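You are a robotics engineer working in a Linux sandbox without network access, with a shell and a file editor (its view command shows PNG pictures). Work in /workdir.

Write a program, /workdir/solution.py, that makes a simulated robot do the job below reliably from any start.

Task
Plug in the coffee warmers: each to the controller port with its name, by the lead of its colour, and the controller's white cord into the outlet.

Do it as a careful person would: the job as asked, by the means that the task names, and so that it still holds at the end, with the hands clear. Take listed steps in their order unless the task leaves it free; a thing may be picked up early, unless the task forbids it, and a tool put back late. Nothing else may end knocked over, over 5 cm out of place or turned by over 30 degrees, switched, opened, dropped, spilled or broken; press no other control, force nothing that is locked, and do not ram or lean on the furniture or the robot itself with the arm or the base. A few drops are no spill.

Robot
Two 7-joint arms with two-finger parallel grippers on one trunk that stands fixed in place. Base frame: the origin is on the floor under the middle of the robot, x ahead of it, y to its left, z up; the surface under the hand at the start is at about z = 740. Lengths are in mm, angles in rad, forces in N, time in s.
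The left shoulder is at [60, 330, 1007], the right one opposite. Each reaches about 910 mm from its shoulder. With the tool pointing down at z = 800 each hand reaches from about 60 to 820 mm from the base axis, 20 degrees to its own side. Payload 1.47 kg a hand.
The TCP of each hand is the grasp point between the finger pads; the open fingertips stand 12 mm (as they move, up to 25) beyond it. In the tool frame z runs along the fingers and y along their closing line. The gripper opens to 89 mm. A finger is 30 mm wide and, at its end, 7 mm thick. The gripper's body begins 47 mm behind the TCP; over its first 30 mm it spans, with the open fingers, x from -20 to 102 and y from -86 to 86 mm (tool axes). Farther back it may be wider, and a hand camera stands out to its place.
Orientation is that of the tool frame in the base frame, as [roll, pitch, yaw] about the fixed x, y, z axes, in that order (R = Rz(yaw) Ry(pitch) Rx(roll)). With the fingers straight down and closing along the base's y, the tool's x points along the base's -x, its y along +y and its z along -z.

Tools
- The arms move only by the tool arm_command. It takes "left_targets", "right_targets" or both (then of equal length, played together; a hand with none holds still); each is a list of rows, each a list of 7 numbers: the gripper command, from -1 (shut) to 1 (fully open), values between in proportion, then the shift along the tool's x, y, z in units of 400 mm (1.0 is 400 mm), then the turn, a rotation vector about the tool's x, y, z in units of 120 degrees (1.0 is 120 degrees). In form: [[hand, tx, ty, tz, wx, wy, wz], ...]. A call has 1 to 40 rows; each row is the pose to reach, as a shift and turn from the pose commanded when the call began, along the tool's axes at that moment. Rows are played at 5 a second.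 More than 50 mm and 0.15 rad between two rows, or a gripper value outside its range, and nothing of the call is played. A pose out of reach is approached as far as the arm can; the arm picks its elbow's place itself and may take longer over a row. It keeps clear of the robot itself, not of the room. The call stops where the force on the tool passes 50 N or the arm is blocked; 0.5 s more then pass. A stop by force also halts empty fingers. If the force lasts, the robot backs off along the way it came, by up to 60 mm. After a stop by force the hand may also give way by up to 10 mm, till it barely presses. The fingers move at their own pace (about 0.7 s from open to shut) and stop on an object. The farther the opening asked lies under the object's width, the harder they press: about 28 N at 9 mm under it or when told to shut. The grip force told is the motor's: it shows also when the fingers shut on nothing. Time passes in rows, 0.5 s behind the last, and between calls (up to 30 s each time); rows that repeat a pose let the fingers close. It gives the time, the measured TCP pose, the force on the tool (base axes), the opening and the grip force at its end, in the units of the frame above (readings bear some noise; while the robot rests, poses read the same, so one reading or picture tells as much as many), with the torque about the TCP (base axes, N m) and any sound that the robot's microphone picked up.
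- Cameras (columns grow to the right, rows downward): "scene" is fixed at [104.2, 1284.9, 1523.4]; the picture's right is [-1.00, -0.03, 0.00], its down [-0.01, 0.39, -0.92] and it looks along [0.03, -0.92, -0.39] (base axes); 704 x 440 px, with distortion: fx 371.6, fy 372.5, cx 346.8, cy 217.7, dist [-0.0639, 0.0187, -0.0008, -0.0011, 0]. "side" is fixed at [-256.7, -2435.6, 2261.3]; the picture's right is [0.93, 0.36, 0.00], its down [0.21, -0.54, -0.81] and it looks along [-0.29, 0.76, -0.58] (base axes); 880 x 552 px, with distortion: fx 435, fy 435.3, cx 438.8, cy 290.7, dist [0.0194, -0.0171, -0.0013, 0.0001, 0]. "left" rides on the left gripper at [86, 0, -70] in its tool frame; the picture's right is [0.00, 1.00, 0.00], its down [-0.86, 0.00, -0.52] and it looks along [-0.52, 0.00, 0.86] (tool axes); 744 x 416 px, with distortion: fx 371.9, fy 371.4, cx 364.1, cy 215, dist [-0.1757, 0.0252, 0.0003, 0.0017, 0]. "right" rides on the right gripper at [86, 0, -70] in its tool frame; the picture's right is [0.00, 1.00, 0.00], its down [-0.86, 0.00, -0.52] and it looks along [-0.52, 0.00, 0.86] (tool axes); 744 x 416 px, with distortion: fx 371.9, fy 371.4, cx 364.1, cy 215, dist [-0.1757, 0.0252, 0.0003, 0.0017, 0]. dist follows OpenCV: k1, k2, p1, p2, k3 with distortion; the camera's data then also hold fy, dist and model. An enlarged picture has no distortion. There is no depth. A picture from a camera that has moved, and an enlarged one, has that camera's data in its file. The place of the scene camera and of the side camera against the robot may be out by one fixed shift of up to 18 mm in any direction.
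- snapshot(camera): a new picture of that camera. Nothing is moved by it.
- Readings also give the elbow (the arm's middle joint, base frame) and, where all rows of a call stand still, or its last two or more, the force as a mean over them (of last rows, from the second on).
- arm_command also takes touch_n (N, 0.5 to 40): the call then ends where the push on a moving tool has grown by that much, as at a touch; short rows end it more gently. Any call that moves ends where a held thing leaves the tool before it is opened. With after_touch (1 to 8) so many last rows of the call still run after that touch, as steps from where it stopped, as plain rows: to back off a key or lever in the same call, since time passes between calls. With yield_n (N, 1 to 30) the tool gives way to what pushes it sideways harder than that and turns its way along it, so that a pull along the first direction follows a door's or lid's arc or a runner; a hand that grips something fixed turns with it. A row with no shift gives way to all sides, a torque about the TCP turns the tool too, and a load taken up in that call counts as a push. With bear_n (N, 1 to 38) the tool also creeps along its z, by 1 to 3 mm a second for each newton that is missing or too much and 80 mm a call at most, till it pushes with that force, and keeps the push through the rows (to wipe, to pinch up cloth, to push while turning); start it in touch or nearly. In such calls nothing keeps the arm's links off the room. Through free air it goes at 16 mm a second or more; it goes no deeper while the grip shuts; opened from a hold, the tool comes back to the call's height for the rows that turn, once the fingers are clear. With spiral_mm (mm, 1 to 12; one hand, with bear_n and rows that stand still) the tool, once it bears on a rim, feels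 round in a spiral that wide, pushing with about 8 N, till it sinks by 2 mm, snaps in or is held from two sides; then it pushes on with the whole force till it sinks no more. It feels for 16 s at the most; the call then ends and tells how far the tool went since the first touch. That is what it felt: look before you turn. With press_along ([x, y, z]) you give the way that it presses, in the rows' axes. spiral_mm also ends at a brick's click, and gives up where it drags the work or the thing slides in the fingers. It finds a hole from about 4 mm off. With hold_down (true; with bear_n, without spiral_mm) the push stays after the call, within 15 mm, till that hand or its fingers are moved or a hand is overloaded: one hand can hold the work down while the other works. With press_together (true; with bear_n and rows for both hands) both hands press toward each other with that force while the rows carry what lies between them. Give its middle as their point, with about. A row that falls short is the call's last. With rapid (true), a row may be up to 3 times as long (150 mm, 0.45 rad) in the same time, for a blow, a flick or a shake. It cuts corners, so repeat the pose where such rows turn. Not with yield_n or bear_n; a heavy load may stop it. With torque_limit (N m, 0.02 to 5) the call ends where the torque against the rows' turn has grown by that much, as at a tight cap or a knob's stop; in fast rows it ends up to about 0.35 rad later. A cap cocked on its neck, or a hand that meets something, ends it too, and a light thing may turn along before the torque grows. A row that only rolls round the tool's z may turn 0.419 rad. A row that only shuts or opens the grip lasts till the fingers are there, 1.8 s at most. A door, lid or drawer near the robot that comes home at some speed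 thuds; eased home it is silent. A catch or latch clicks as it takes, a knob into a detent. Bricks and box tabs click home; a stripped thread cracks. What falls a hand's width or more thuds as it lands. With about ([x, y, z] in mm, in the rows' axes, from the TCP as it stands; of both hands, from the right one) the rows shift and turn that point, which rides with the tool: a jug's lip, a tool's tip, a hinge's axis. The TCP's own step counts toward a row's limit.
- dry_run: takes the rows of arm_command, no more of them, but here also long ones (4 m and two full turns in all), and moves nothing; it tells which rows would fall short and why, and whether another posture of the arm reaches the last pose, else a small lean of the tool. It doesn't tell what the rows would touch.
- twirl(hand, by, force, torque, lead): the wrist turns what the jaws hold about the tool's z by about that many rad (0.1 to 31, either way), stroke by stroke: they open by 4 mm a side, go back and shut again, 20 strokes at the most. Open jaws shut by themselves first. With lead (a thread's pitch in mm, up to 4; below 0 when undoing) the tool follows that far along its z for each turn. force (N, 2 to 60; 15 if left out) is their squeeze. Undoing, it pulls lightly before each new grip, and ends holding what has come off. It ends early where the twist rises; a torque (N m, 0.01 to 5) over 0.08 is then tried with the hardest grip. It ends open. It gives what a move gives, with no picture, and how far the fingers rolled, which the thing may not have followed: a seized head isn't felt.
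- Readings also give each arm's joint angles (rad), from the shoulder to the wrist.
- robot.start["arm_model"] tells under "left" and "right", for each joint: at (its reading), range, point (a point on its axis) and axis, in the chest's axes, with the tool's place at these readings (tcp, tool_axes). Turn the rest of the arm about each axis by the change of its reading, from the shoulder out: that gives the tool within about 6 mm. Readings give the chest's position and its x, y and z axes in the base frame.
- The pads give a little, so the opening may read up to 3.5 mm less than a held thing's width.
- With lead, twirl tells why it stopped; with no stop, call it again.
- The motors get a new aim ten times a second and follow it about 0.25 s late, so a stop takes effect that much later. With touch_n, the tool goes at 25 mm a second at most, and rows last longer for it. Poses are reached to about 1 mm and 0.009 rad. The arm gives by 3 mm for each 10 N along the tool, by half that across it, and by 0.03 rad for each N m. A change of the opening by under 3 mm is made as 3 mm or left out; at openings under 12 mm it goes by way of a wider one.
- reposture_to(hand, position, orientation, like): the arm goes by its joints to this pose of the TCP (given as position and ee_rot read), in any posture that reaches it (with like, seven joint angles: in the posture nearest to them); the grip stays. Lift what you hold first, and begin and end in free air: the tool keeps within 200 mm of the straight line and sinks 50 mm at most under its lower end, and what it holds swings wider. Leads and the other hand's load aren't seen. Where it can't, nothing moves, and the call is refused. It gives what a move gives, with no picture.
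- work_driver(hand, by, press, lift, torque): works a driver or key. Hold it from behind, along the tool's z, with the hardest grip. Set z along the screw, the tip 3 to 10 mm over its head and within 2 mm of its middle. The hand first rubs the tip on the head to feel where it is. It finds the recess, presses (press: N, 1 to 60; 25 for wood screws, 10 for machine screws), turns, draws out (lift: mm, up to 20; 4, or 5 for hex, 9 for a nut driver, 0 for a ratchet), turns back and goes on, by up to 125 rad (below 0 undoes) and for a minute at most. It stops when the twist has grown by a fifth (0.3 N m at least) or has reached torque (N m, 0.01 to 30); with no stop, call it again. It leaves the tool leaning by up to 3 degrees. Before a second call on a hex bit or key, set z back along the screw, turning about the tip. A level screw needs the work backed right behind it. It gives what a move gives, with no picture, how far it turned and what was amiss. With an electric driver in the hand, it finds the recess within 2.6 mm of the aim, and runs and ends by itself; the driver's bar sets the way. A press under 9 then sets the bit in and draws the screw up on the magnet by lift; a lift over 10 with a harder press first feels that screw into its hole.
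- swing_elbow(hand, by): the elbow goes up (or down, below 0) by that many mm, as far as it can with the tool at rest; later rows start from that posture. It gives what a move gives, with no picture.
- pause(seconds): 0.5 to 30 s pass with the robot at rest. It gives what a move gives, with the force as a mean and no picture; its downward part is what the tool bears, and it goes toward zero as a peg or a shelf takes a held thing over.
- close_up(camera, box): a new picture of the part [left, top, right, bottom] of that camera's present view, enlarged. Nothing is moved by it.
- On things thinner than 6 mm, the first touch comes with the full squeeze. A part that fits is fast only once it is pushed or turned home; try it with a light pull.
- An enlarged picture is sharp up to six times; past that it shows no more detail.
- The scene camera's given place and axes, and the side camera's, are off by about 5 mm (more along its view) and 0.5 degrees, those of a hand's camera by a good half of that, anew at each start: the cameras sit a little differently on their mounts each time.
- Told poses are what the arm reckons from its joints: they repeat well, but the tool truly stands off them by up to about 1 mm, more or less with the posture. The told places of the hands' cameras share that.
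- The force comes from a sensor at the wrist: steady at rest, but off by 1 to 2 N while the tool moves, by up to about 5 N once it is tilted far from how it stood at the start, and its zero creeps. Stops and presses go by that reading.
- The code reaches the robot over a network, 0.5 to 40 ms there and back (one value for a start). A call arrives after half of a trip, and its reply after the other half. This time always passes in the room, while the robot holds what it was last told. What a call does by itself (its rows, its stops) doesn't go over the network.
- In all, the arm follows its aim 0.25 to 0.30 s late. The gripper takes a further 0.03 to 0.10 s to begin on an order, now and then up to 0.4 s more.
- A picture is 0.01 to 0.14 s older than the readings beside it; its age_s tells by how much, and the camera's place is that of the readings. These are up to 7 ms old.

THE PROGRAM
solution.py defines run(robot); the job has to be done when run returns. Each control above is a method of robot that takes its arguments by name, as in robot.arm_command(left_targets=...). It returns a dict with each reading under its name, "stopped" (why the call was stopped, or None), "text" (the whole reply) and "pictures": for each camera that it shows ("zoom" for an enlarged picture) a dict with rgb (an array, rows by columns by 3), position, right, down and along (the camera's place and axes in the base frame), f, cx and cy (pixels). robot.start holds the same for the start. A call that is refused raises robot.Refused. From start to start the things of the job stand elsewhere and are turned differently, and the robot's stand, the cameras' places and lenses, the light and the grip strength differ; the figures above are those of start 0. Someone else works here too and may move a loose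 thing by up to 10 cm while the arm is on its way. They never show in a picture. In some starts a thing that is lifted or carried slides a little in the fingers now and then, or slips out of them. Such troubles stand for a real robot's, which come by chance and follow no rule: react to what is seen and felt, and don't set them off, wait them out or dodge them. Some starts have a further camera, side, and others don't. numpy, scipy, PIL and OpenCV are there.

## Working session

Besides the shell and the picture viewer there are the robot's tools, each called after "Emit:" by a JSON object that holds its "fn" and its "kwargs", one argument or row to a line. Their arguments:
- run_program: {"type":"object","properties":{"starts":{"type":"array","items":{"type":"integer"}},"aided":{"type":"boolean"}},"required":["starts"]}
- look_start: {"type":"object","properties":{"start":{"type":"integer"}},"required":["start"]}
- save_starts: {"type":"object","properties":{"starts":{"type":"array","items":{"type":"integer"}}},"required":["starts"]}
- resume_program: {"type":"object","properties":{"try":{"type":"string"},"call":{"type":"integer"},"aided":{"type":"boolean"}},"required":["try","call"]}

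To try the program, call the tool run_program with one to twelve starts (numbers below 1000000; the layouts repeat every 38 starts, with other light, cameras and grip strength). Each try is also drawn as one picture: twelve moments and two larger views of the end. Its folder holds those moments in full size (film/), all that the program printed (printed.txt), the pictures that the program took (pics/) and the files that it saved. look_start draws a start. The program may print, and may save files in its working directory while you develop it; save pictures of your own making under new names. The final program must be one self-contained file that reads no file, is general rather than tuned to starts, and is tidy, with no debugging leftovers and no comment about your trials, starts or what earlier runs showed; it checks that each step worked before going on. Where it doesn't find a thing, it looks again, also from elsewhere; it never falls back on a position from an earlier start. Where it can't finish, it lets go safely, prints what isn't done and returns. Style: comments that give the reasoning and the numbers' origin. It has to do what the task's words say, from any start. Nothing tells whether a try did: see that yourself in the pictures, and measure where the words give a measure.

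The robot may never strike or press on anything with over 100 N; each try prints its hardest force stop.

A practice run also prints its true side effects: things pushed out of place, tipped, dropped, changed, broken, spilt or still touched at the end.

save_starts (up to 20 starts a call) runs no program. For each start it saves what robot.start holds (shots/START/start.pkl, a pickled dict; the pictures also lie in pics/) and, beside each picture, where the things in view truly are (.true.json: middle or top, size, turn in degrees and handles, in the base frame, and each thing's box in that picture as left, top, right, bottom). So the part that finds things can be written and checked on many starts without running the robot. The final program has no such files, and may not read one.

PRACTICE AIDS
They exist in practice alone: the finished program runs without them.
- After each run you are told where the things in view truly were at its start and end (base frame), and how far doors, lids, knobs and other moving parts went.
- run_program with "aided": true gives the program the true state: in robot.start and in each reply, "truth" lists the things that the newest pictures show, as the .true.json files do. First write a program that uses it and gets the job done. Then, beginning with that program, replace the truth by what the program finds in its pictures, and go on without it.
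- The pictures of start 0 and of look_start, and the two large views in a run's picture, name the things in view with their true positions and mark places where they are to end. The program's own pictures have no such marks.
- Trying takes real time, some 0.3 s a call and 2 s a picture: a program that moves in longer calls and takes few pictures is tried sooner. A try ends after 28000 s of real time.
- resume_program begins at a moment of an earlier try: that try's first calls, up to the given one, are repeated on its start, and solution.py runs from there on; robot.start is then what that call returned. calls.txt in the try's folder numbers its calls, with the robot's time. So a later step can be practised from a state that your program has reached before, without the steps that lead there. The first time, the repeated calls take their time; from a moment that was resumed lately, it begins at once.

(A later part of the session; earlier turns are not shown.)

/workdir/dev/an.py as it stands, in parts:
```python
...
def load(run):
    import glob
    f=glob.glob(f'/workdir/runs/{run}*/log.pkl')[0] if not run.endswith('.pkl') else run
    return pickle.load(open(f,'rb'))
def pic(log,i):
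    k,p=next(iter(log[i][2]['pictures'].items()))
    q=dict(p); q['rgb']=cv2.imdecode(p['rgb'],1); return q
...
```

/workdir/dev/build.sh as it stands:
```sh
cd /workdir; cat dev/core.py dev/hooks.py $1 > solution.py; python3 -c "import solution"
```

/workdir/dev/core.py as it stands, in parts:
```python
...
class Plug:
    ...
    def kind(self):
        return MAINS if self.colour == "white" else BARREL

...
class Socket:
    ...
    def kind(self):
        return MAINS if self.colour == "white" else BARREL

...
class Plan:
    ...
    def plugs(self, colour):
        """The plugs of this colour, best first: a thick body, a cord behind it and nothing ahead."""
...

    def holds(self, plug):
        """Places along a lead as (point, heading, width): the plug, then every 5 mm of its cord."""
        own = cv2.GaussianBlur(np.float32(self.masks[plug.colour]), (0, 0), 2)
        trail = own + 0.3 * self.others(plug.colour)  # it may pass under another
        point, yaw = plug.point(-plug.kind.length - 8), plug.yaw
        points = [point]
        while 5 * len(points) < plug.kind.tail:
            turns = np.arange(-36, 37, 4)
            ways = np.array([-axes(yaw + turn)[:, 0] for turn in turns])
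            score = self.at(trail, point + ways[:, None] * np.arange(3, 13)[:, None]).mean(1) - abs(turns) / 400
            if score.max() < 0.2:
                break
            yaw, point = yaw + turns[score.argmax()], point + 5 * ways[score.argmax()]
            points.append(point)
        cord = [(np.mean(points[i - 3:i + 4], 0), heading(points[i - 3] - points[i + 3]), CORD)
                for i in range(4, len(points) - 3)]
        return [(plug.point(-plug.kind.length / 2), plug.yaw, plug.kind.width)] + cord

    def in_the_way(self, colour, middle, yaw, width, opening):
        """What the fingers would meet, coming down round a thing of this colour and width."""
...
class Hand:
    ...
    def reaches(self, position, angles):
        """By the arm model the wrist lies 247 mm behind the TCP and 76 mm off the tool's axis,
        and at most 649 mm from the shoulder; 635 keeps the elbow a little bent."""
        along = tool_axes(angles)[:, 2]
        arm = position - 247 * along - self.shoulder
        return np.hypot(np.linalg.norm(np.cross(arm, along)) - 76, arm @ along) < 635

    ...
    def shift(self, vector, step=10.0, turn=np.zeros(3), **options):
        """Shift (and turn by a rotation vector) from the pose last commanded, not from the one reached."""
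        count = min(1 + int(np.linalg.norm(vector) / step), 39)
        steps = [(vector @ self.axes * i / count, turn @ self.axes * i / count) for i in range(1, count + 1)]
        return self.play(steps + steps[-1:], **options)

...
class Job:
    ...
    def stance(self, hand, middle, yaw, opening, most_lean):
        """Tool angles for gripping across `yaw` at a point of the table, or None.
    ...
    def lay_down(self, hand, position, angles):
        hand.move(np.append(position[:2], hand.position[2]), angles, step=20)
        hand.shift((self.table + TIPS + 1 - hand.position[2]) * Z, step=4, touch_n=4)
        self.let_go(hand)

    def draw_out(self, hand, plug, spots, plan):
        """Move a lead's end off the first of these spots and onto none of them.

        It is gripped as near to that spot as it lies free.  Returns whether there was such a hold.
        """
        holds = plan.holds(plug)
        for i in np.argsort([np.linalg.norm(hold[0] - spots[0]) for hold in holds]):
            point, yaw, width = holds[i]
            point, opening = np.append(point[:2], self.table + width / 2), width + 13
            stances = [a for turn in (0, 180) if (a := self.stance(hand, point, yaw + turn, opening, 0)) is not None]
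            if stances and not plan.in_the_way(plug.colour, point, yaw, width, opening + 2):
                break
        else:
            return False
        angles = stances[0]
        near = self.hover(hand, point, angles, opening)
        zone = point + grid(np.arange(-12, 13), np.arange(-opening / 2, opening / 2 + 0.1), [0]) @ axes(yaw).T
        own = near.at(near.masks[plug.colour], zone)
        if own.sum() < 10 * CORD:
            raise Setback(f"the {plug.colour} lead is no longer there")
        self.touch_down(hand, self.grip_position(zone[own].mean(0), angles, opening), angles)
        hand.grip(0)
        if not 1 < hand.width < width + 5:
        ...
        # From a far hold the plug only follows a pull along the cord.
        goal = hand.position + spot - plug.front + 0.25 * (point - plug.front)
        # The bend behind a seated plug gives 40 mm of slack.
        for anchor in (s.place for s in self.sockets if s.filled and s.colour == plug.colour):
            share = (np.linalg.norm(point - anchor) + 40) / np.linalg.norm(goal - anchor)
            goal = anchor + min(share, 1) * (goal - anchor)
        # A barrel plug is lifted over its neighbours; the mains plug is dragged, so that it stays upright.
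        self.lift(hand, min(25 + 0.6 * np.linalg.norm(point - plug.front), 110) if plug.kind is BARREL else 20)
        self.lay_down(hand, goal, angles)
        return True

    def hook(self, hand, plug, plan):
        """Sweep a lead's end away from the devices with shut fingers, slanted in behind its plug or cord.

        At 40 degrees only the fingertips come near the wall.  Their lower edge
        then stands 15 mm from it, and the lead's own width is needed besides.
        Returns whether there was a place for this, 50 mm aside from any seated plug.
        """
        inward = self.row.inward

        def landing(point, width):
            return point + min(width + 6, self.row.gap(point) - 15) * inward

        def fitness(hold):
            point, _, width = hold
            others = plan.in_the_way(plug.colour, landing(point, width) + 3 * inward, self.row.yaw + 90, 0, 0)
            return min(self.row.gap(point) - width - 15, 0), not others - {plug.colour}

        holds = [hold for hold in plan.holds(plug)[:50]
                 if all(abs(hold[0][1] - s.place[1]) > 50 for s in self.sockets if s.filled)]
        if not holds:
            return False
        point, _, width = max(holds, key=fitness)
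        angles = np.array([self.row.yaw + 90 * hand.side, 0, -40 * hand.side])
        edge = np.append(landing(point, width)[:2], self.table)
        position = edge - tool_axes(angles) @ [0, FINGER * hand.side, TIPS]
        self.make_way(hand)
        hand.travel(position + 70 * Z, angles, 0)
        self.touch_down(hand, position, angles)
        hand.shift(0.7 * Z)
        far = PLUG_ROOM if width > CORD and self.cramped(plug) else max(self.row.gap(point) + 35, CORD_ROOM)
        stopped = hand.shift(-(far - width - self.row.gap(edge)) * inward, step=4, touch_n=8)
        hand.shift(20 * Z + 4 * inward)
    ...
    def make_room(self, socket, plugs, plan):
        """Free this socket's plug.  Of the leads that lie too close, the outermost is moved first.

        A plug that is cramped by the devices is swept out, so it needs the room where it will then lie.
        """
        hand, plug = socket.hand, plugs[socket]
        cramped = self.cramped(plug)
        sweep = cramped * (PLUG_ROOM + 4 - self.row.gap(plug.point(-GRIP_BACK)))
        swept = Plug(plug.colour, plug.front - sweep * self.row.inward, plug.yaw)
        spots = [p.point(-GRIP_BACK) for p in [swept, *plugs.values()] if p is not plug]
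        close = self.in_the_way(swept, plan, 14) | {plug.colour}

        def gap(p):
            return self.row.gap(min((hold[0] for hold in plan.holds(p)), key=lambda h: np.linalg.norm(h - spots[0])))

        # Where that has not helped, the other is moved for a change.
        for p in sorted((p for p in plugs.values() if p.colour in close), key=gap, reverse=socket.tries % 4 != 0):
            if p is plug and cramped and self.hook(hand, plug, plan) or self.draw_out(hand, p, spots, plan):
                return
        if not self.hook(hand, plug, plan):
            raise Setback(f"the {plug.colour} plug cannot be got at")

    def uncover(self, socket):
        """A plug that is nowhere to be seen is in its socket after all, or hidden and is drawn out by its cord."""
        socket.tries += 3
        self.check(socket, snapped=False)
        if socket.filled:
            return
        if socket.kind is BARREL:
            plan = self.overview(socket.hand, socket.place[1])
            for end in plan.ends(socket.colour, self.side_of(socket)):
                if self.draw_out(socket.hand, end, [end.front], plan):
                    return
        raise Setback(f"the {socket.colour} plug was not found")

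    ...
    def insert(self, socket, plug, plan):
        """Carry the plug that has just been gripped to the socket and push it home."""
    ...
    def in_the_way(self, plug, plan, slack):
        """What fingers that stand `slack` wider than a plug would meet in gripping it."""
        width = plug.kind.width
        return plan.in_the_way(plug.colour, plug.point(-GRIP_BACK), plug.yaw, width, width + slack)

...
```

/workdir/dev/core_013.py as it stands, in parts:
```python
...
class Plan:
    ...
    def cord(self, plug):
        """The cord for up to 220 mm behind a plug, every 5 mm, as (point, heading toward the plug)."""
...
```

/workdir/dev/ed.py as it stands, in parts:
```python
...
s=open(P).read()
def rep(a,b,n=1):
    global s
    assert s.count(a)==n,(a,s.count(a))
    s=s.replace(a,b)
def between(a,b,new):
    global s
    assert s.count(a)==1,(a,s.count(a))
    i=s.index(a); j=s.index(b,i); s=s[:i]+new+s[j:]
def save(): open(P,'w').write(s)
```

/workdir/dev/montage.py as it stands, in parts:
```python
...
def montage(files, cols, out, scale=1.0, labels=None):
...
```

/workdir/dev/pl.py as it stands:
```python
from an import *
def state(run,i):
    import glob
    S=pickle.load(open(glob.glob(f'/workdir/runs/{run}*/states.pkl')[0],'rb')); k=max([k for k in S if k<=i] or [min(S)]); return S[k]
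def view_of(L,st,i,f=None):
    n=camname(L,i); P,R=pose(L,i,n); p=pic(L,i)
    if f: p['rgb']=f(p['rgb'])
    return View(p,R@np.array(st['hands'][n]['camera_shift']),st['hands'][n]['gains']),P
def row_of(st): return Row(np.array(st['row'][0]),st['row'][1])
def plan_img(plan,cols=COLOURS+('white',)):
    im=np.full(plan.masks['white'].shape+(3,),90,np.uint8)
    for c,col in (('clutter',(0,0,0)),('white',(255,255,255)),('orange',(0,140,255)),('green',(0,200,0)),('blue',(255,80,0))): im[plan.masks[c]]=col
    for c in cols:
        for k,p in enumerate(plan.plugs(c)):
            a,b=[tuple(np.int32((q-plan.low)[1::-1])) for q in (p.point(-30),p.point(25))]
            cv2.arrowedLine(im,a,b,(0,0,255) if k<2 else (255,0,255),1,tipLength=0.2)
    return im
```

View /workdir/view/a42.png

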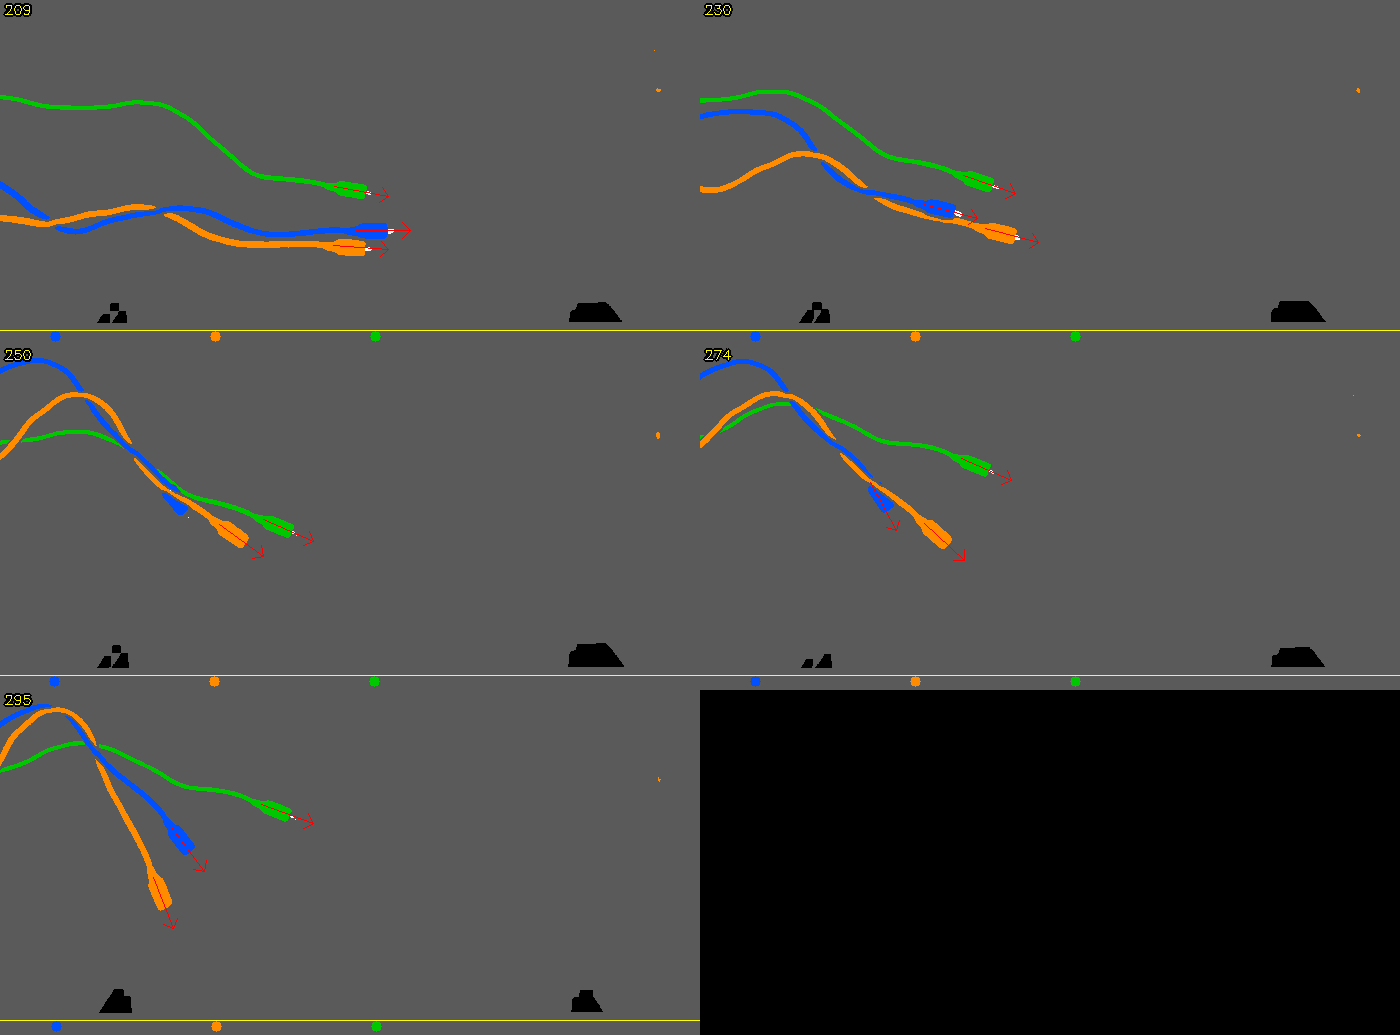

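View /workdir/view/a52.png

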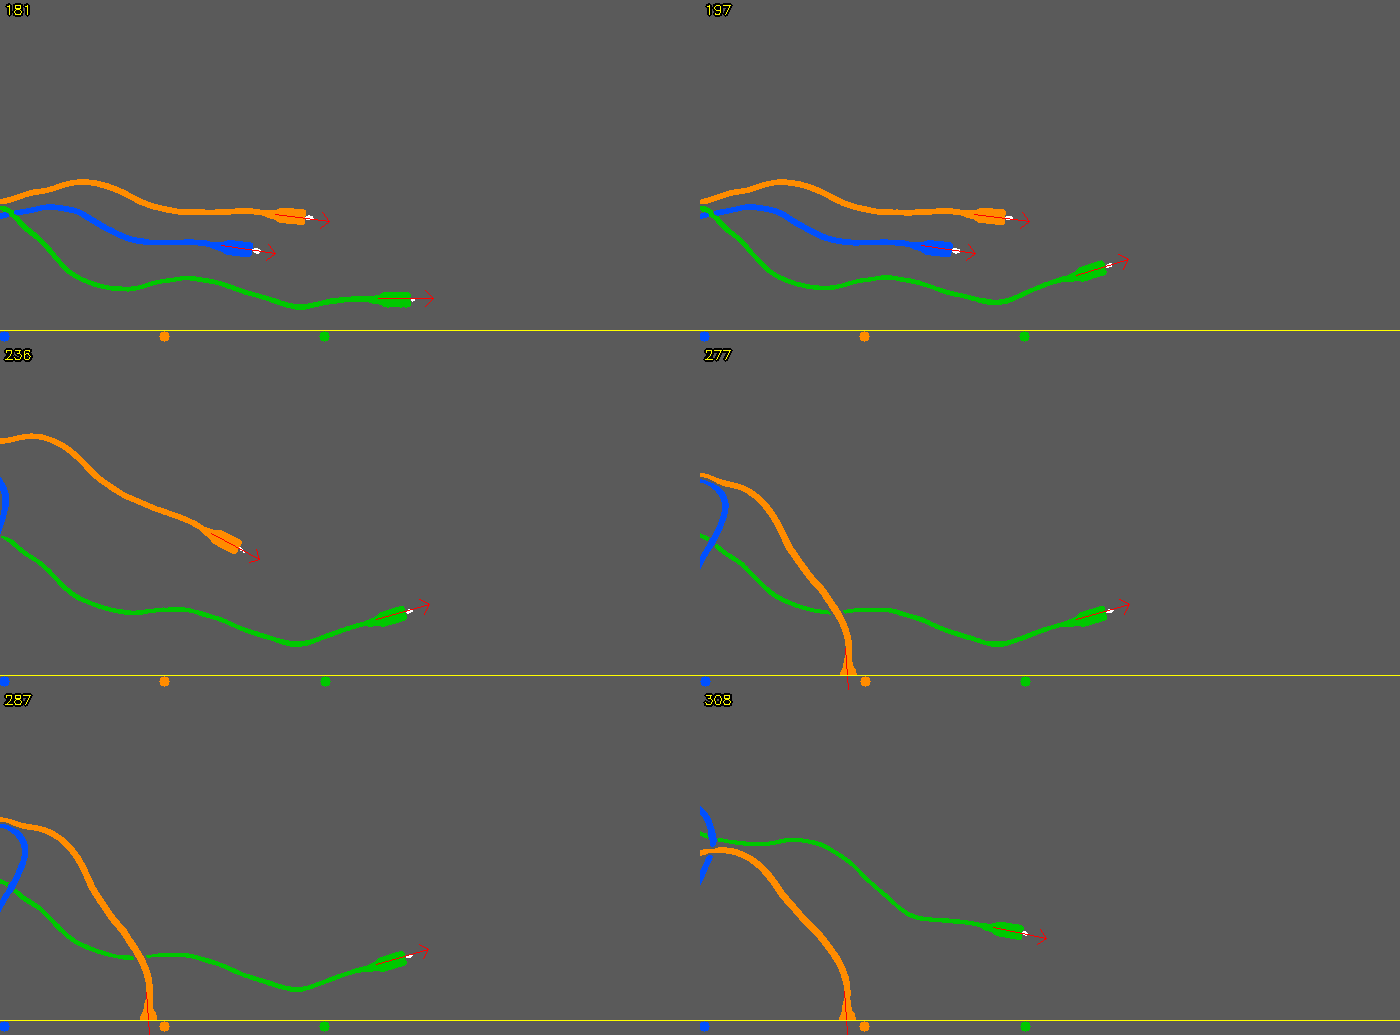

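View /workdir/view/a44.png

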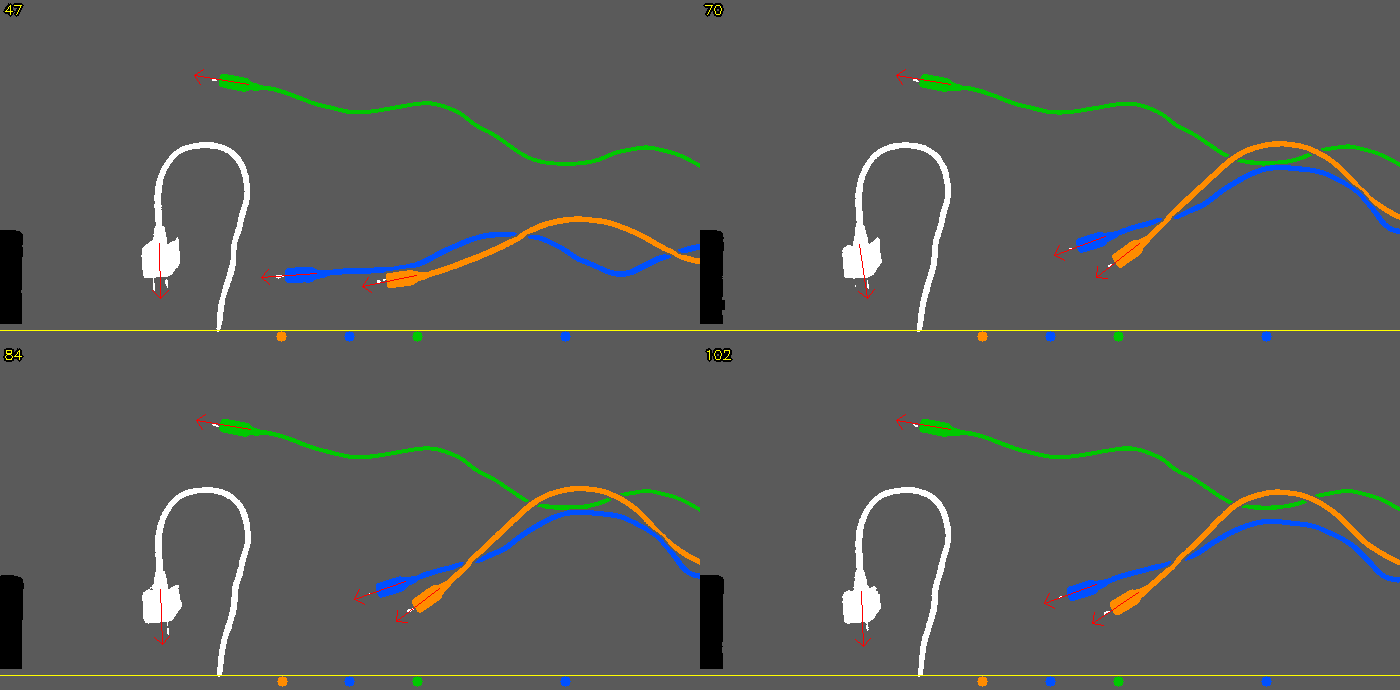

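```bash
cd /workdir && cat dev/an.py dev/ed.py dev/resume.py; cat > dev/t8.py <<'EOF'
from pl import *
run=sys.argv[1]; L=load(run); ims=[]
idx=[int(a) for a in sys.argv[2:]]
for i in idx:
    im=cv2.cvtColor(pic(L,i)['rgb'],cv2.COLOR_RGB2BGR); ims.append(cv2.resize(im,(int(im.shape[1]*416/im.shape[0]),416)))
w=max(i.shape[1] for i in ims); ims=[np.pad(i,((0,0),(0,w-i.shape[1]),(0,0))) for i in ims]
montage(ims,2,'/workdir/view/b.png',0.9,[str(i) for i in idx])
EOF
dev/py dev/t8.py 023_start44 74 75 88 89
```

```text
import sys, pickle, cv2, numpy as np
sys.path.insert(0,'/workdir/dev')
from core import *
import core
from montage import montage
np.set_printoptions(suppress=True, precision=2, linewidth=200)
def load(run):
    import glob
    f=glob.glob(f'/workdir/runs/{run}*/log.pkl')[0] if not run.endswith('.pkl') else run
    return pickle.load(open(f,'rb'))
def pic(log,i):
    k,p=next(iter(log[i][2]['pictures'].items()))
    q=dict(p); q['rgb']=cv2.imdecode(p['rgb'],1); return q
def pose(log,i,name):
    while f'{name}_position' not in log[i][2]: i-=1
    r=log[i][2]
    return np.array(r[f'{name}_position'],float), Rotation.from_euler('xyz',r[f'{name}_ee_rot']).as_matrix()
def camname(log,i): return log[i][1]['camera']
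def bgr(view): return cv2.cvtColor(np.clip(view.rgb,0,255).astype(np.uint8),cv2.COLOR_RGB2BGR)
def draw(im,view,solids,col=(0,0,255)):
    for s in solids:
        h=cv2.convexHull(view.project(s).astype(np.float32))
        cv2.polylines(im,[np.int32(h*16)],True,col,1,cv2.LINE_AA,4)
def drawplug(im,view,p,col=(0,0,255)):
    draw(im,view,placed(p.kind.parts,p.front,axes(p.yaw,p.pitch)),col)
def truths(log,i,colour):
    return [t for t in log[i][2].get('truth',[]) if 'plug' in t['name'] and colour in t['name']]
def show(log,ids,out,cols=3,scale=1.0):
    montage([cv2.cvtColor(pic(log,i)['rgb'],cv2.COLOR_RGB2BGR) for i in ids],cols,'/workdir/view/'+out,scale,[str(i) for i in ids])
P='/workdir/dev/core.py'
s=open(P).read()
def rep(a,b,n=1):
    global s
    assert s.count(a)==n,(a,s.count(a))
    s=s.replace(a,b)
def between(a,b,new):
    global s
    assert s.count(a)==1,(a,s.count(a))
    i=s.index(a); j=s.index(b,i); s=s[:i]+new+s[j:]
def save(): open(P,'w').write(s)
"""usage: resume.py RUN CALL [extra.py] -> builds solution.py that goes on from that call"""
import sys, pickle, glob, os, numpy as np
run, call = sys.argv[1], int(sys.argv[2])
d = glob.glob(f'/workdir/runs/{run}*')[0]
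st = pickle.load(open(d + '/states.pkl', 'rb'))
state = st[max([c for c in st if c <= call] or [min(st)])]
L = pickle.load(open(d + '/log.pkl', 'rb'))
s0 = L[0][2]
keep = dict(arm_model=s0['arm_model'], pics={k: dict(f=float(p['f']), cx=float(p['cx']), cy=float(p['cy'])) for k, p in s0['pictures'].items()},
            post={n: list(map(float, s0[f'{n}_joint angles'])) for n in ('left', 'right')})
def plain(o):
    if isinstance(o, dict): return {k: plain(v) for k, v in o.items()}
    if isinstance(o, (list, tuple, np.ndarray)): return [plain(v) for v in o]
    if isinstance(o, np.generic): return o.item()
    return o
txt = f'''
_RS = {plain(state)!r}
_RK = {plain(keep)!r}
_BASE[0] = {call}
_ji = Job.__init__
def _init(s, robot):
    robot.start = dict(robot.start, arm_model=_RK['arm_model'], pictures={{k: dict(v, rgb=np.zeros((416, 744, 3), np.uint8)) for k, v in _RK['pics'].items()}})
    _ji(s, robot)
    for h in (s.left, s.right):
        for k, v in _RS['hands'][h.name].items(): setattr(h, k, np.array(v) if isinstance(v, list) else v)
        h.read(robot.start)
    s.row = Row(np.array(_RS['row'][0]), _RS['row'][1])
    s.sockets = [Socket(c, d, np.array(p), getattr(s, h), f) for c, d, p, h, f in _RS['sockets']]
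Job.__init__ = _init
Job.survey = lambda s: None
'''
if len(sys.argv) > 3: txt += open(sys.argv[3]).read()
open('/tmp/_resume.py', 'w').write(txt)
os.system('sh /workdir/dev/build.sh /tmp/_resume.py')
print(os.path.basename(d), call)
```

View /workdir/view/b.png

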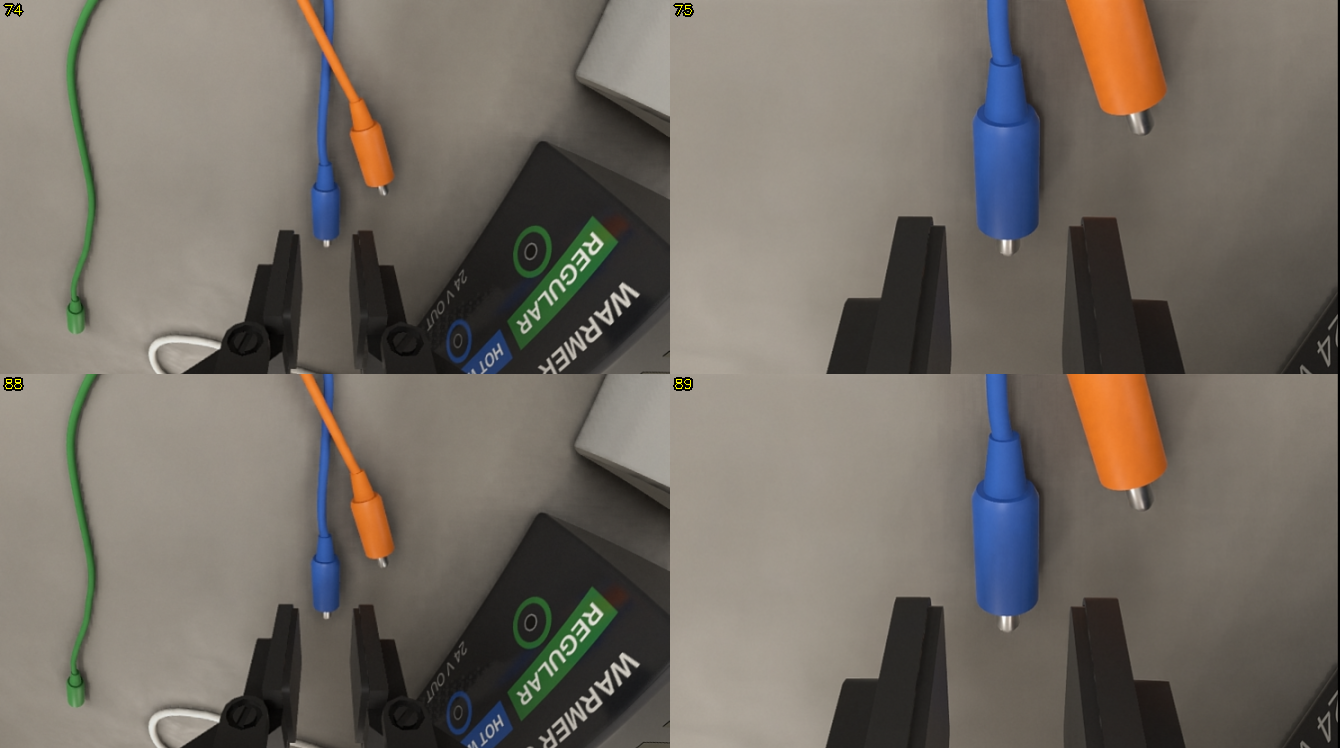

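```bash
cd /workdir && cat > /tmp/e1.py <<'EOF'
import sys; sys.path.insert(0, '/workdir/dev')
from ed import *
between('    def draw_out(self, hand, plug, spots, plan):', '        angles = stances[0]', '''    def beside_seated(self, point):
        """How far a point of the table lies from the seated plugs, whose cords hang out to 80 mm."""
        hanging = [s.place - out * self.row.inward for s in self.sockets if s.filled for out in range(0, 81, 10)]
        return min((np.linalg.norm((point - p)[:2]) for p in hanging), default=np.inf)

    def draw_out(self, hand, plug, holds, spots, plan):
        """Move a lead's end off the first of these spots and onto none of them.

        It is gripped by the free hold that is nearest to that spot.  Returns whether there was one.
        """
        for i in np.argsort([np.linalg.norm(hold[0] - spots[0]) for hold in holds]):
            point, yaw, width = holds[i]
            point, opening = np.append(point[:2], self.table + width / 2), width + 13
            stances = [a for turn in (0, 180) if (a := self.stance(hand, point, yaw + turn, opening, 0)) is not None]
            free = not plan.in_the_way(plug.colour, point, yaw, width, opening + 2)
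            if stances and free and self.beside_seated(point) > 30:
                break
        else:
            return False
''')
rep('''        self.lay_down(hand, goal, angles)
        return True

    def hook''', '''        # A lead that is caught somewhere is left there: 5 N may pull a plug out.
        hand.shift((goal - hand.position) * [1, 1, 0], step=5, touch_n=4)
        self.lay_down(hand, hand.position, angles)
        return True

    def hook''')
rep('''        inward = self.row.inward

        def landing(point, width):''', '''        inward = self.row.inward
        angles = np.array([self.row.yaw + 90 * hand.side, 0, -40 * hand.side])

        def landing(point, width):''')
rep('''        holds = [hold for hold in plan.holds(plug)[:50]
                 if all(abs(hold[0][1] - s.place[1]) > 50 for s in self.sockets if s.filled)]
''', '''        holds = [hold for hold in plan.holds(plug, 270)
                 if self.beside_seated(hold[0]) > 50 and hand.reaches(hold[0] + 90 * Z, angles)]
''')
rep('''        angles = np.array([self.row.yaw + 90 * hand.side, 0, -40 * hand.side])
        edge =''', '''        edge =''')
rep('''    def holds(self, plug):
        """Places along a lead as (point, heading, width): the plug, then every 5 mm of its cord."""''',
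'''    def holds(self, plug, length=np.inf):
        """Places along a lead as (point, heading, width): the plug, then every 5 mm of so much cord."""''')
rep('while 5 * len(points) < plug.kind.tail:', 'while 5 * len(points) < min(length, plug.kind.tail):')
rep('''        # Where that has not helped, the other is moved for a change.
        for p in sorted((p for p in plugs.values() if p.colour in close), key=gap, reverse=socket.tries % 4 != 0):
            if p is plug and cramped and self.hook(hand, plug, plan) or self.draw_out(hand, p, spots, plan):
                return
''', '''        # Every fourth try goes about it differently, in case the usual way does not help.
        usual = socket.tries % 4 != 0
        # Where only the devices are in the way, sweeping does better than a far hold.
        length = 180 if usual and len(close) == 1 else np.inf
        for p in sorted((p for p in plugs.values() if p.colour in close), key=gap, reverse=usual):
            if p is plug and cramped and self.hook(hand, plug, plan):
                return
            if self.draw_out(hand, p, plan.holds(p, length), spots, plan):
                return
''')
rep('self.draw_out(socket.hand, end, [end.front], plan)', 'self.draw_out(socket.hand, end, plan.holds(end), [end.front], plan)')
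save()
EOF
python /tmp/e1.py && sh dev/build.sh && cat dev/inject.py; ls runs | awk -F_ '{print $1}' | uniq -c | tr '\n' ' '; grep -l "inject" runs/*/trace.txt 2>/dev/null
```

```text
# dev-only fault injection: open the fingers on the way
_rng = np.random.default_rng(int(_tm.time()))
_dropped = {}
_ins = Job.insert
def _insert(s, socket, plug, plan):
    n = _dropped[socket] = _dropped.get(socket, 0) + 1
    hand = socket.hand
    if n <= (3 if socket.kind is MAINS else 1):
        when = _rng.choice([2, 3, 3, 4]); count = [0]; mv = hand.move
        def move(position, angles=None, step=35.0):
            count[0] += 1
            if count[0] < when: return mv(position, angles, step)
            share = _rng.uniform(0.4, 1.0); a = hand.angles if angles is None else np.array(angles, float)
            mv(hand.position + share * (position - hand.position), hand.angles + share * (a - hand.angles), step)
            print(f'    [inject {_n()}] drop in move {when} at', np.round(hand.position))
            hand.grip(socket.kind.width + 6); hand.grip(0)
            print('      truth', [(t['name'], t['centre'], t['yaw'], t['tilt']) for t in _STATE.get('truth', []) if 'plug' in t['name'] and socket.colour in t['name']])
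            raise Setback('injected drop')
        hand.move = move
        try: return _ins(s, socket, plug, plan)
        finally: del hand.move
    return _ins(s, socket, plug, plan)
Job.insert = _insert
      1 002       1 003       1 004       1 005       1 006       1 007       1 008       1 009       1 010       3 011       1 012       6 013       8 014       4 015       4 016       6 020       4 021       8 022       8 023 runs/015_start38/trace.txt
runs/015_start39/trace.txt
runs/015_start41/trace.txt
runs/015_start47/trace.txt
runs/016_start43/trace.txt
runs/016_start46/trace.txt
runs/016_start48/trace.txt
runs/016_start77/trace.txt
```

```bash
cd /workdir && for r in runs/015_* runs/016_*; do echo == $r; awk '/white plug at/{f=1} f' $r/trace.txt | grep -E "inject|white plug at|lying|seven|not done|setback" | cut -c1-170 | head -24; done
```

```text
== runs/015_start38
the outlet: white plug at [ 620. -287.], heading 5
    [lying 435] [ 618.2 -287.1  755.5] yaw 4.4 pitch -0.4 met 0.85 err [-2.8  0.1  1.6] tilt 90
    [lying 435] [ 618.2 -287.1  755.6] yaw 4.4 pitch 0.2 met 0.86 err [-2.7  0.1  1.6] tilt 90
    [inject 444] drop in move 2 at [ 597. -290.  818.]
setback: injected drop
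    [lying 451] [ 632.6 -288.   755.7] yaw 12.5 pitch 1.2 met 0.98 err [-1.   0.4  1.4] tilt 90
the outlet: white plug at [ 633. -288.], heading 12
    [lying 455] [ 630.7 -288.5  755.2] yaw 12.3 pitch -0.8 met 0.87 err [-3.   0.4  1.4] tilt 90
    [lying 455] [ 630.7 -288.5  755.5] yaw 12.3 pitch 0.2 met 0.86 err [-3.   0.4  1.5] tilt 90
    [inject 464] drop in move 3 at [ 613. -275.  819.]
setback: injected drop
    [lying 471] [ 633.8 -283.   755.6] yaw 11.1 pitch 1.0 met 0.97 err [-1.  -0.3  1.4] tilt 90
the outlet: white plug at [ 634. -283.], heading 11
    [lying 475] [ 632.  -283.2  755.4] yaw 11.0 pitch -0.7 met 0.86 err [-2.8 -0.1  1.5] tilt 90
    [lying 475] [ 632.  -283.2  755.6] yaw 11.0 pitch 0.0 met 0.86 err [-2.8 -0.1  1.6] tilt 90
    [inject 483] drop in move 2 at [ 610. -287.  801.]
setback: injected drop
    [lying 490] [ 632.1 -288.4  755.8] yaw 9.8 pitch 1.0 met 0.98 err [-0.6  0.5  1.6] tilt 90
the outlet: white plug at [ 632. -288.], heading 10
    [lying 494] [ 630.4 -289.   755.1] yaw 9.7 pitch -0.8 met 0.87 err [-2.5  0.2  1.3] tilt 90
    [lying 494] [ 630.3 -289.   755.4] yaw 9.7 pitch 0.1 met 0.85 err [-2.5  0.2  1.4] tilt 90
all seven plugs are in
== runs/015_start39
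the outlet: white plug at [ 585. -203.], heading 1
    [lying 438] [ 585.3 -201.2  755.2] yaw 1.2 pitch -0.4 met 0.83 err [-1.7 -0.4  1.3] tilt 90
    [lying 438] [ 585.3 -201.2  755.4] yaw 1.3 pitch 0.5 met 0.85 err [-1.7 -0.4  1.3] tilt 90
    [inject 447] drop in move 2 at [ 564. -202.  819.]
setback: injected drop
    [lying 454] [ 589.2 -197.1  755.6] yaw 7.3 pitch -1.1 met 0.87 err [-3.  -1.4  1.8] tilt 90
the outlet: white plug at [ 589. -197.], heading 7
    [lying 458] [ 590.1 -196.2  754.9] yaw 7.1 pitch -1.2 met 0.85 err [-1.9 -0.6  1.1] tilt 90
    [lying 458] [ 589.9 -196.2  754.9] yaw 7.2 pitch -1.5 met 0.83 err [-2.1 -0.5  1.2] tilt 90
    [inject 470] drop in move 3 at [ 562. -224.  820.]
setback: injected drop
    [lying 477] [ 582.2 -242.6  755.7] yaw -8.0 pitch 1.6 met 0.98 err [-1.4 -2.   1.3] tilt 90
the outlet: white plug at [ 582. -243.], heading -8
    [lying 481] [ 582.3 -241.3  755.1] yaw -7.9 pitch -0.2 met 0.84 err [-1.5 -0.7  1.1] tilt 90
    [lying 481] [ 582.3 -241.3  755.3] yaw -7.9 pitch 0.7 met 0.84 err [-1.5 -0.7  1.2] tilt 90
    [inject 490] drop in move 2 at [ 561. -238.  801.]
setback: injected drop
    [lying 497] [ 588.9 -240.2  755.5] yaw -2.5 pitch 0.9 met 0.98 err [-2.  -1.7  1.3] tilt 90
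the outlet: white plug at [ 589. -240.], heading -2
    [lying 501] [ 588.4 -239.1  755.2] yaw -2.6 pitch -0.3 met 0.85 err [-2.6 -0.6  1.2] tilt 90
    [lying 501] [ 588.3 -239.1  755.3] yaw -2.6 pitch 0.1 met 0.85 err [-2.6 -0.7  1.3] tilt 90
all seven plugs are in
== runs/015_start41
the outlet: white plug at [ 610. -414.], heading -3
    [lying 469] [ 610.7 -414.4  755.3] yaw -3.1 pitch -1.1 met 0.85 err [-3.3  0.1  1.5] tilt 90
    [lying 469] [ 610.7 -414.4  755.5] yaw -3.1 pitch -0.6 met 0.84 err [-3.3  0.1  1.6] tilt 90
    [inject 476] drop in move 2 at [ 589. -413.  818.]
setback: injected drop
    [lying 483] [ 619.5 -411.5  755. ] yaw 1.8 pitch 0.8 met 0.98 err [-3.5  1.3  0.8] tilt 90
the outlet: white plug at [ 619. -411.], heading 2
    [lying 487] [ 620.  -411.8  755.2] yaw 1.6 pitch -1.2 met 0.85 err [-3.   0.9  1.4] tilt 90
    [lying 487] [ 652.9 -423.3  753.9] yaw 158.4 pitch -0.7 met 0.08 err [-56.7  -6.2  -0.6] tilt 90
    [lying 487] [ 620.1 -411.8  755.3] yaw 1.6 pitch -0.6 met 0.85 err [-2.9  0.9  1.4] tilt 90
    [inject 496] drop in move 3 at [ 612. -374.  820.]
setback: injected drop
    [lying 503] [ 617.6 -386.4  755.2] yaw 5.9 pitch 0.3 met 0.95 err [-4.3  0.7  1.2] tilt 90
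the outlet: white plug at [ 618. -386.], heading 6
    [lying 507] [ 618.5 -386.4  755.3] yaw 5.6 pitch -1.3 met 0.85 err [-3.4  0.7  1.5] tilt 90
    [lying 507] [ 618.5 -386.4  755.3] yaw 5.6 pitch -1.1 met 0.84 err [-3.4  0.7  1.5] tilt 90
    [inject 515] drop in move 2 at [ 596. -388.  802.]
setback: injected drop
    [lying 522] [ 629.6 -383.4  755. ] yaw 13.9 pitch 0.2 met 0.97 err [-3.8  1.5  1. ] tilt 90
the outlet: white plug at [ 630. -383.], heading 14
    [lying 526] [ 645.6 -380.2  755.3] yaw 14.1 pitch -0.6 met 0.17 err [12.5  0.7  1.6] tilt 90
    [lying 526] [ 630.7 -383.9  755.1] yaw 13.9 pitch -1.1 met 0.84 err [-2.8  0.7  1.3] tilt 90
all seven plugs are in
== runs/015_start47
the outlet: white plug at [ 590. -386.], heading 6
    [lying 506] [ 589.3 -386.   755.4] yaw 6.3 pitch -0.6 met 0.81 err [-1.7 -0.3  1.6] tilt 90
    [lying 506] [ 589.3 -386.   755.6] yaw 6.4 pitch -0.2 met 0.82 err [-1.7 -0.3  1.6] tilt 90
    [inject 516] drop in move 2 at [ 566. -388.  818.]
setback: injected drop
    [lying 523] [ 594.2 -380.7  755.6] yaw 11.5 pitch 1.5 met 0.97 err [-0.6 -0.1  1.3] tilt 90
the outlet: white plug at [ 594. -381.], heading 11
    [lying 527] [ 592.9 -381.   755.6] yaw 11.2 pitch -0.5 met 0.82 err [-2.  -0.1  1.7] tilt 90
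    [lying 527] [ 592.9 -381.   755.7] yaw 11.1 pitch 0.3 met 0.84 err [-1.9 -0.1  1.7] tilt 90
    [inject 538] drop in move 3 at [ 563. -424.  820.]
setback: injected drop
    [lying 545] [ 595.7 -422.1  755.4] yaw 4.6 pitch 1.8 met 0.98 err [-1.2 -0.1  1. ] tilt 90
the outlet: white plug at [ 596. -422.], heading 5
    [lying 549] [ 594.8 -422.3  755.5] yaw 4.4 pitch -0.8 met 0.86 err [-2.2 -0.1  1.7] tilt 90
    [lying 549] [ 594.8 -422.3  755.8] yaw 4.4 pitch 0.2 met 0.86 err [-2.2 -0.1  1.7] tilt 90
    [inject 557] drop in move 2 at [ 568. -423.  801.]
setback: injected drop
    [lying 564] [ 596.4 -422.1  755.4] yaw 5.9 pitch 1.7 met 0.98 err [-0.6 -0.4  1.1] tilt 90
the outlet: white plug at [ 596. -422.], heading 6
    [lying 568] [ 595.2 -422.1  755.5] yaw 5.6 pitch -0.6 met 0.85 err [-1.8 -0.2  1.6] tilt 90
    [lying 568] [ 595.2 -422.   755.8] yaw 5.6 pitch 0.5 met 0.86 err [-1.8 -0.1  1.7] tilt 90
all seven plugs are in
== runs/016_start43
the outlet: white plug at [ 541. -328.], heading -6
    [lying 487] [ 540.  -330.1  755.2] yaw -6.2 pitch -0.0 met 0.85 err [-1.9  0.1  1.2] tilt 90
    [lying 487] [ 540.1 -330.1  755.6] yaw -6.2 pitch 1.8 met 0.87 err [-1.8  0.1  1.2] tilt 90
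all seven plugs are in
== runs/016_start46
the outlet: white plug at [ 640. -370.], heading -3
    [lying 481] [ 640.6 -367.1  755.5] yaw -3.0 pitch -1.3 met 0.85 err [-3.4  0.4  1.8] tilt 90
    [lying 481] [ 640.5 -367.1  755.6] yaw -3.0 pitch -1.3 met 0.85 err [-3.5  0.4  1.8] tilt 90
all seven plugs are in
== runs/016_start48
the outlet: white plug at [ 650. -336.], heading -6
    [lying 600] [ 647.6 -336.3  755.6] yaw -5.8 pitch -0.6 met 0.85 err [-1.4 -0.1  1.7] tilt 90
    [lying 600] [ 647.6 -336.3  755.6] yaw -5.8 pitch -0.7 met 0.85 err [-1.4 -0.1  1.7] tilt 90
all seven plugs are in
== runs/016_start77
```

```bash
cd /workdir && dev/py dev/resume.py 023_start52 273
```

```text
023_start52 273
```

Emit:
{"fn": "resume_program", "kwargs": {
  "try": "023_start52",
  "call": 273
}}

```text
start 52: the program ran to its end; ended at 547 s after 133 calls; force stops 0; side effects: none; picture: runs/024_start52/film.png
truly, at the start (base frame, mm): green lead middle [619.0, 132.0, 743.0]; green plug middle [617.0, 445.0, 746.0], turned -2.0 degrees; green plug middle [622.0, -182.0, 746.0], turned -175.0 degrees; orange lead middle [509.0, 153.0, 743.0]; orange plug middle [545.0, 467.0, 746.0], turned -20.0 degrees; orange plug middle [473.0, -160.0, 746.0], turned 175.0 degrees; blue lead middle [529.0, -21.0, 743.0]; blue plug middle [566.0, 289.0, 746.0], turned -14.0 degrees; blue plug middle [493.0, -330.0, 747.0], turned -96.0 degrees; white mains cord middle [580.0, -314.0, 746.0]; white mains plug middle [574.0, -392.0, 754.0], turned -96.0 degrees
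truly, at the end (base frame, mm): green lead middle [522.0, 141.0, 754.0]; green plug middle [635.0, 375.0, 780.0], turned -23.0 degrees; green plug middle [635.0, -92.0, 780.0], turned -179.0 degrees; orange lead middle [506.0, -7.0, 756.0]; orange plug middle [635.0, 215.0, 780.0], turned -46.0 degrees; orange plug middle [635.0, -228.0, 780.0], turned -116.0 degrees; blue lead middle [494.0, -58.0, 754.0]; blue plug middle [635.0, 55.0, 780.0], turned 41.0 degrees; blue plug middle [635.0, -160.0, 780.0], turned -159.0 degrees; white mains cord middle [598.0, -316.0, 769.0]; white mains plug middle [637.0, -375.0, 809.0], turned -90.0 degrees; red knob middle [485.0, -585.0, 754.0], turned -90.0 degrees; catch pan middle [597.0, -525.0, 751.0], turned -90.0 degrees
    [draw_out 278] green
    [hook 278] green
all seven plugs are in
[cpu] 9 pics 24
```

```bash
cd /workdir && head -20 runs/024_start52/trace.txt | cut -c1-170; dev/py dev/resume.py 023_start42 203
```

```text
[call 273]
      rank green gap 58 y 434 yaw 106 [0.0, 1.0, 1.0, 0.0, 0.0] 
    [lying 278] [586.2 455.7 746.4] yaw 108.0 pitch 2.4 met 0.97 [0.97, 0.93, 0.83, 0.26] 
the warmer's REGULAR port: green plug at [586. 456.], heading 108
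    [make_room 278]
    [draw_out 278] green
    [hook 278] green
    [touch 286] 2.5 angles [ 90.   0. -40.]
[call 289]
      rank green gap 96 y 427 yaw 117 [0.0, 1.0, 1.0, 0.0, 0.0] 
    [lying 294] [543.4 447.8 746.1] yaw 119.2 pitch 0.8 met 0.84 [0.84, 0.84, 0.83, 0.28] 
the warmer's REGULAR port: green plug at [543. 448.], heading 119
    [lying 298] [543.2 447.4 746.5] yaw 118.8 pitch -1.2 met 0.97 [0.97, 0.96, 0.48, 0.48, 0.97, 0.96, 0.68, 0.24] 
    [touch 302] 0.1 angles [118.8   0.   -0. ]
    [behind 308] [ 1.  -0.2  1.1 -0. ] strength 0.43 
    held at [-23.2  -0.2  18.3] pitch -0.0
    push 1.8/-0 2.6/0 3.6/3 4.9/7 5.9/7 7.6/10 9.4/10*(-0.0,-0.0) 10.4/13 10.5/20 10.5/24 10.4/5 10.2/0
    [behind 325] [ 3.4  0.2 -0.4 -0.7] strength 0.42 
    standoff the warmer's REGULAR port 0.2
[call 335]
023_start42 203
```

Emit:
{"fn": "resume_program", "kwargs": {
  "try": "023_start42",
  "call": 203
}}

```text
start 42: the program ran to its end; ended at 1243 s after 596 calls; force stops 0; side effects: none; picture: runs/025_start42/film.png
truly, at the start (base frame, mm): green lead middle [503.0, 92.0, 743.0]; green plug middle [559.0, 401.0, 746.0], turned -12.0 degrees; green plug middle [449.0, -217.0, 746.0], turned 174.0 degrees; orange lead middle [636.0, 274.0, 743.0]; orange plug middle [613.0, 586.0, 746.0], turned -1.0 degrees; orange plug middle [661.0, -37.0, 746.0], turned -13.0 degrees; blue lead middle [617.0, 125.0, 744.0]; blue plug middle [607.0, 435.0, 747.0], turned -2.0 degrees; blue plug middle [631.0, -186.0, 746.0], turned 180.0 degrees; white mains cord middle [621.0, -271.0, 746.0]; white mains plug middle [588.0, -344.0, 754.0], turned -91.0 degrees
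truly, at the end (base frame, mm): green lead middle [385.0, -18.0, 731.0]; green plug middle [684.0, -42.0, 780.0], turned -165.0 degrees; orange lead middle [398.0, -63.0, 739.0]; orange plug middle [206.0, 31.0, 595.0], turned 7.0 degrees; orange plug middle [685.0, -178.0, 779.0], turned 105.0 degrees; blue lead middle [403.0, -51.0, 742.0]; blue plug middle [684.0, -110.0, 779.0], turned -153.0 degrees; white mains cord middle [650.0, -262.0, 770.0]; white mains plug middle [688.0, -325.0, 809.0], turned -90.0 degrees; red knob middle [535.0, -535.0, 754.0], turned -90.0 degrees; catch pan middle [648.0, -475.0, 751.0], turned -90.0 degrees
    [draw_out 603] blue
    [hook 603] blue
setback: the blue lead could not be swept out
    [uncover 633]
    [draw_out 642] green
setback: the green lead is no longer there
    [uncover 663]
    [draw_out 672] orange
    [uncover 709]
setback: the green plug was not found
not done: the warmer's DECAF port, the warmer's REGULAR port, the warmer's HOT WATER port
[cpu] 24 pics 94
```

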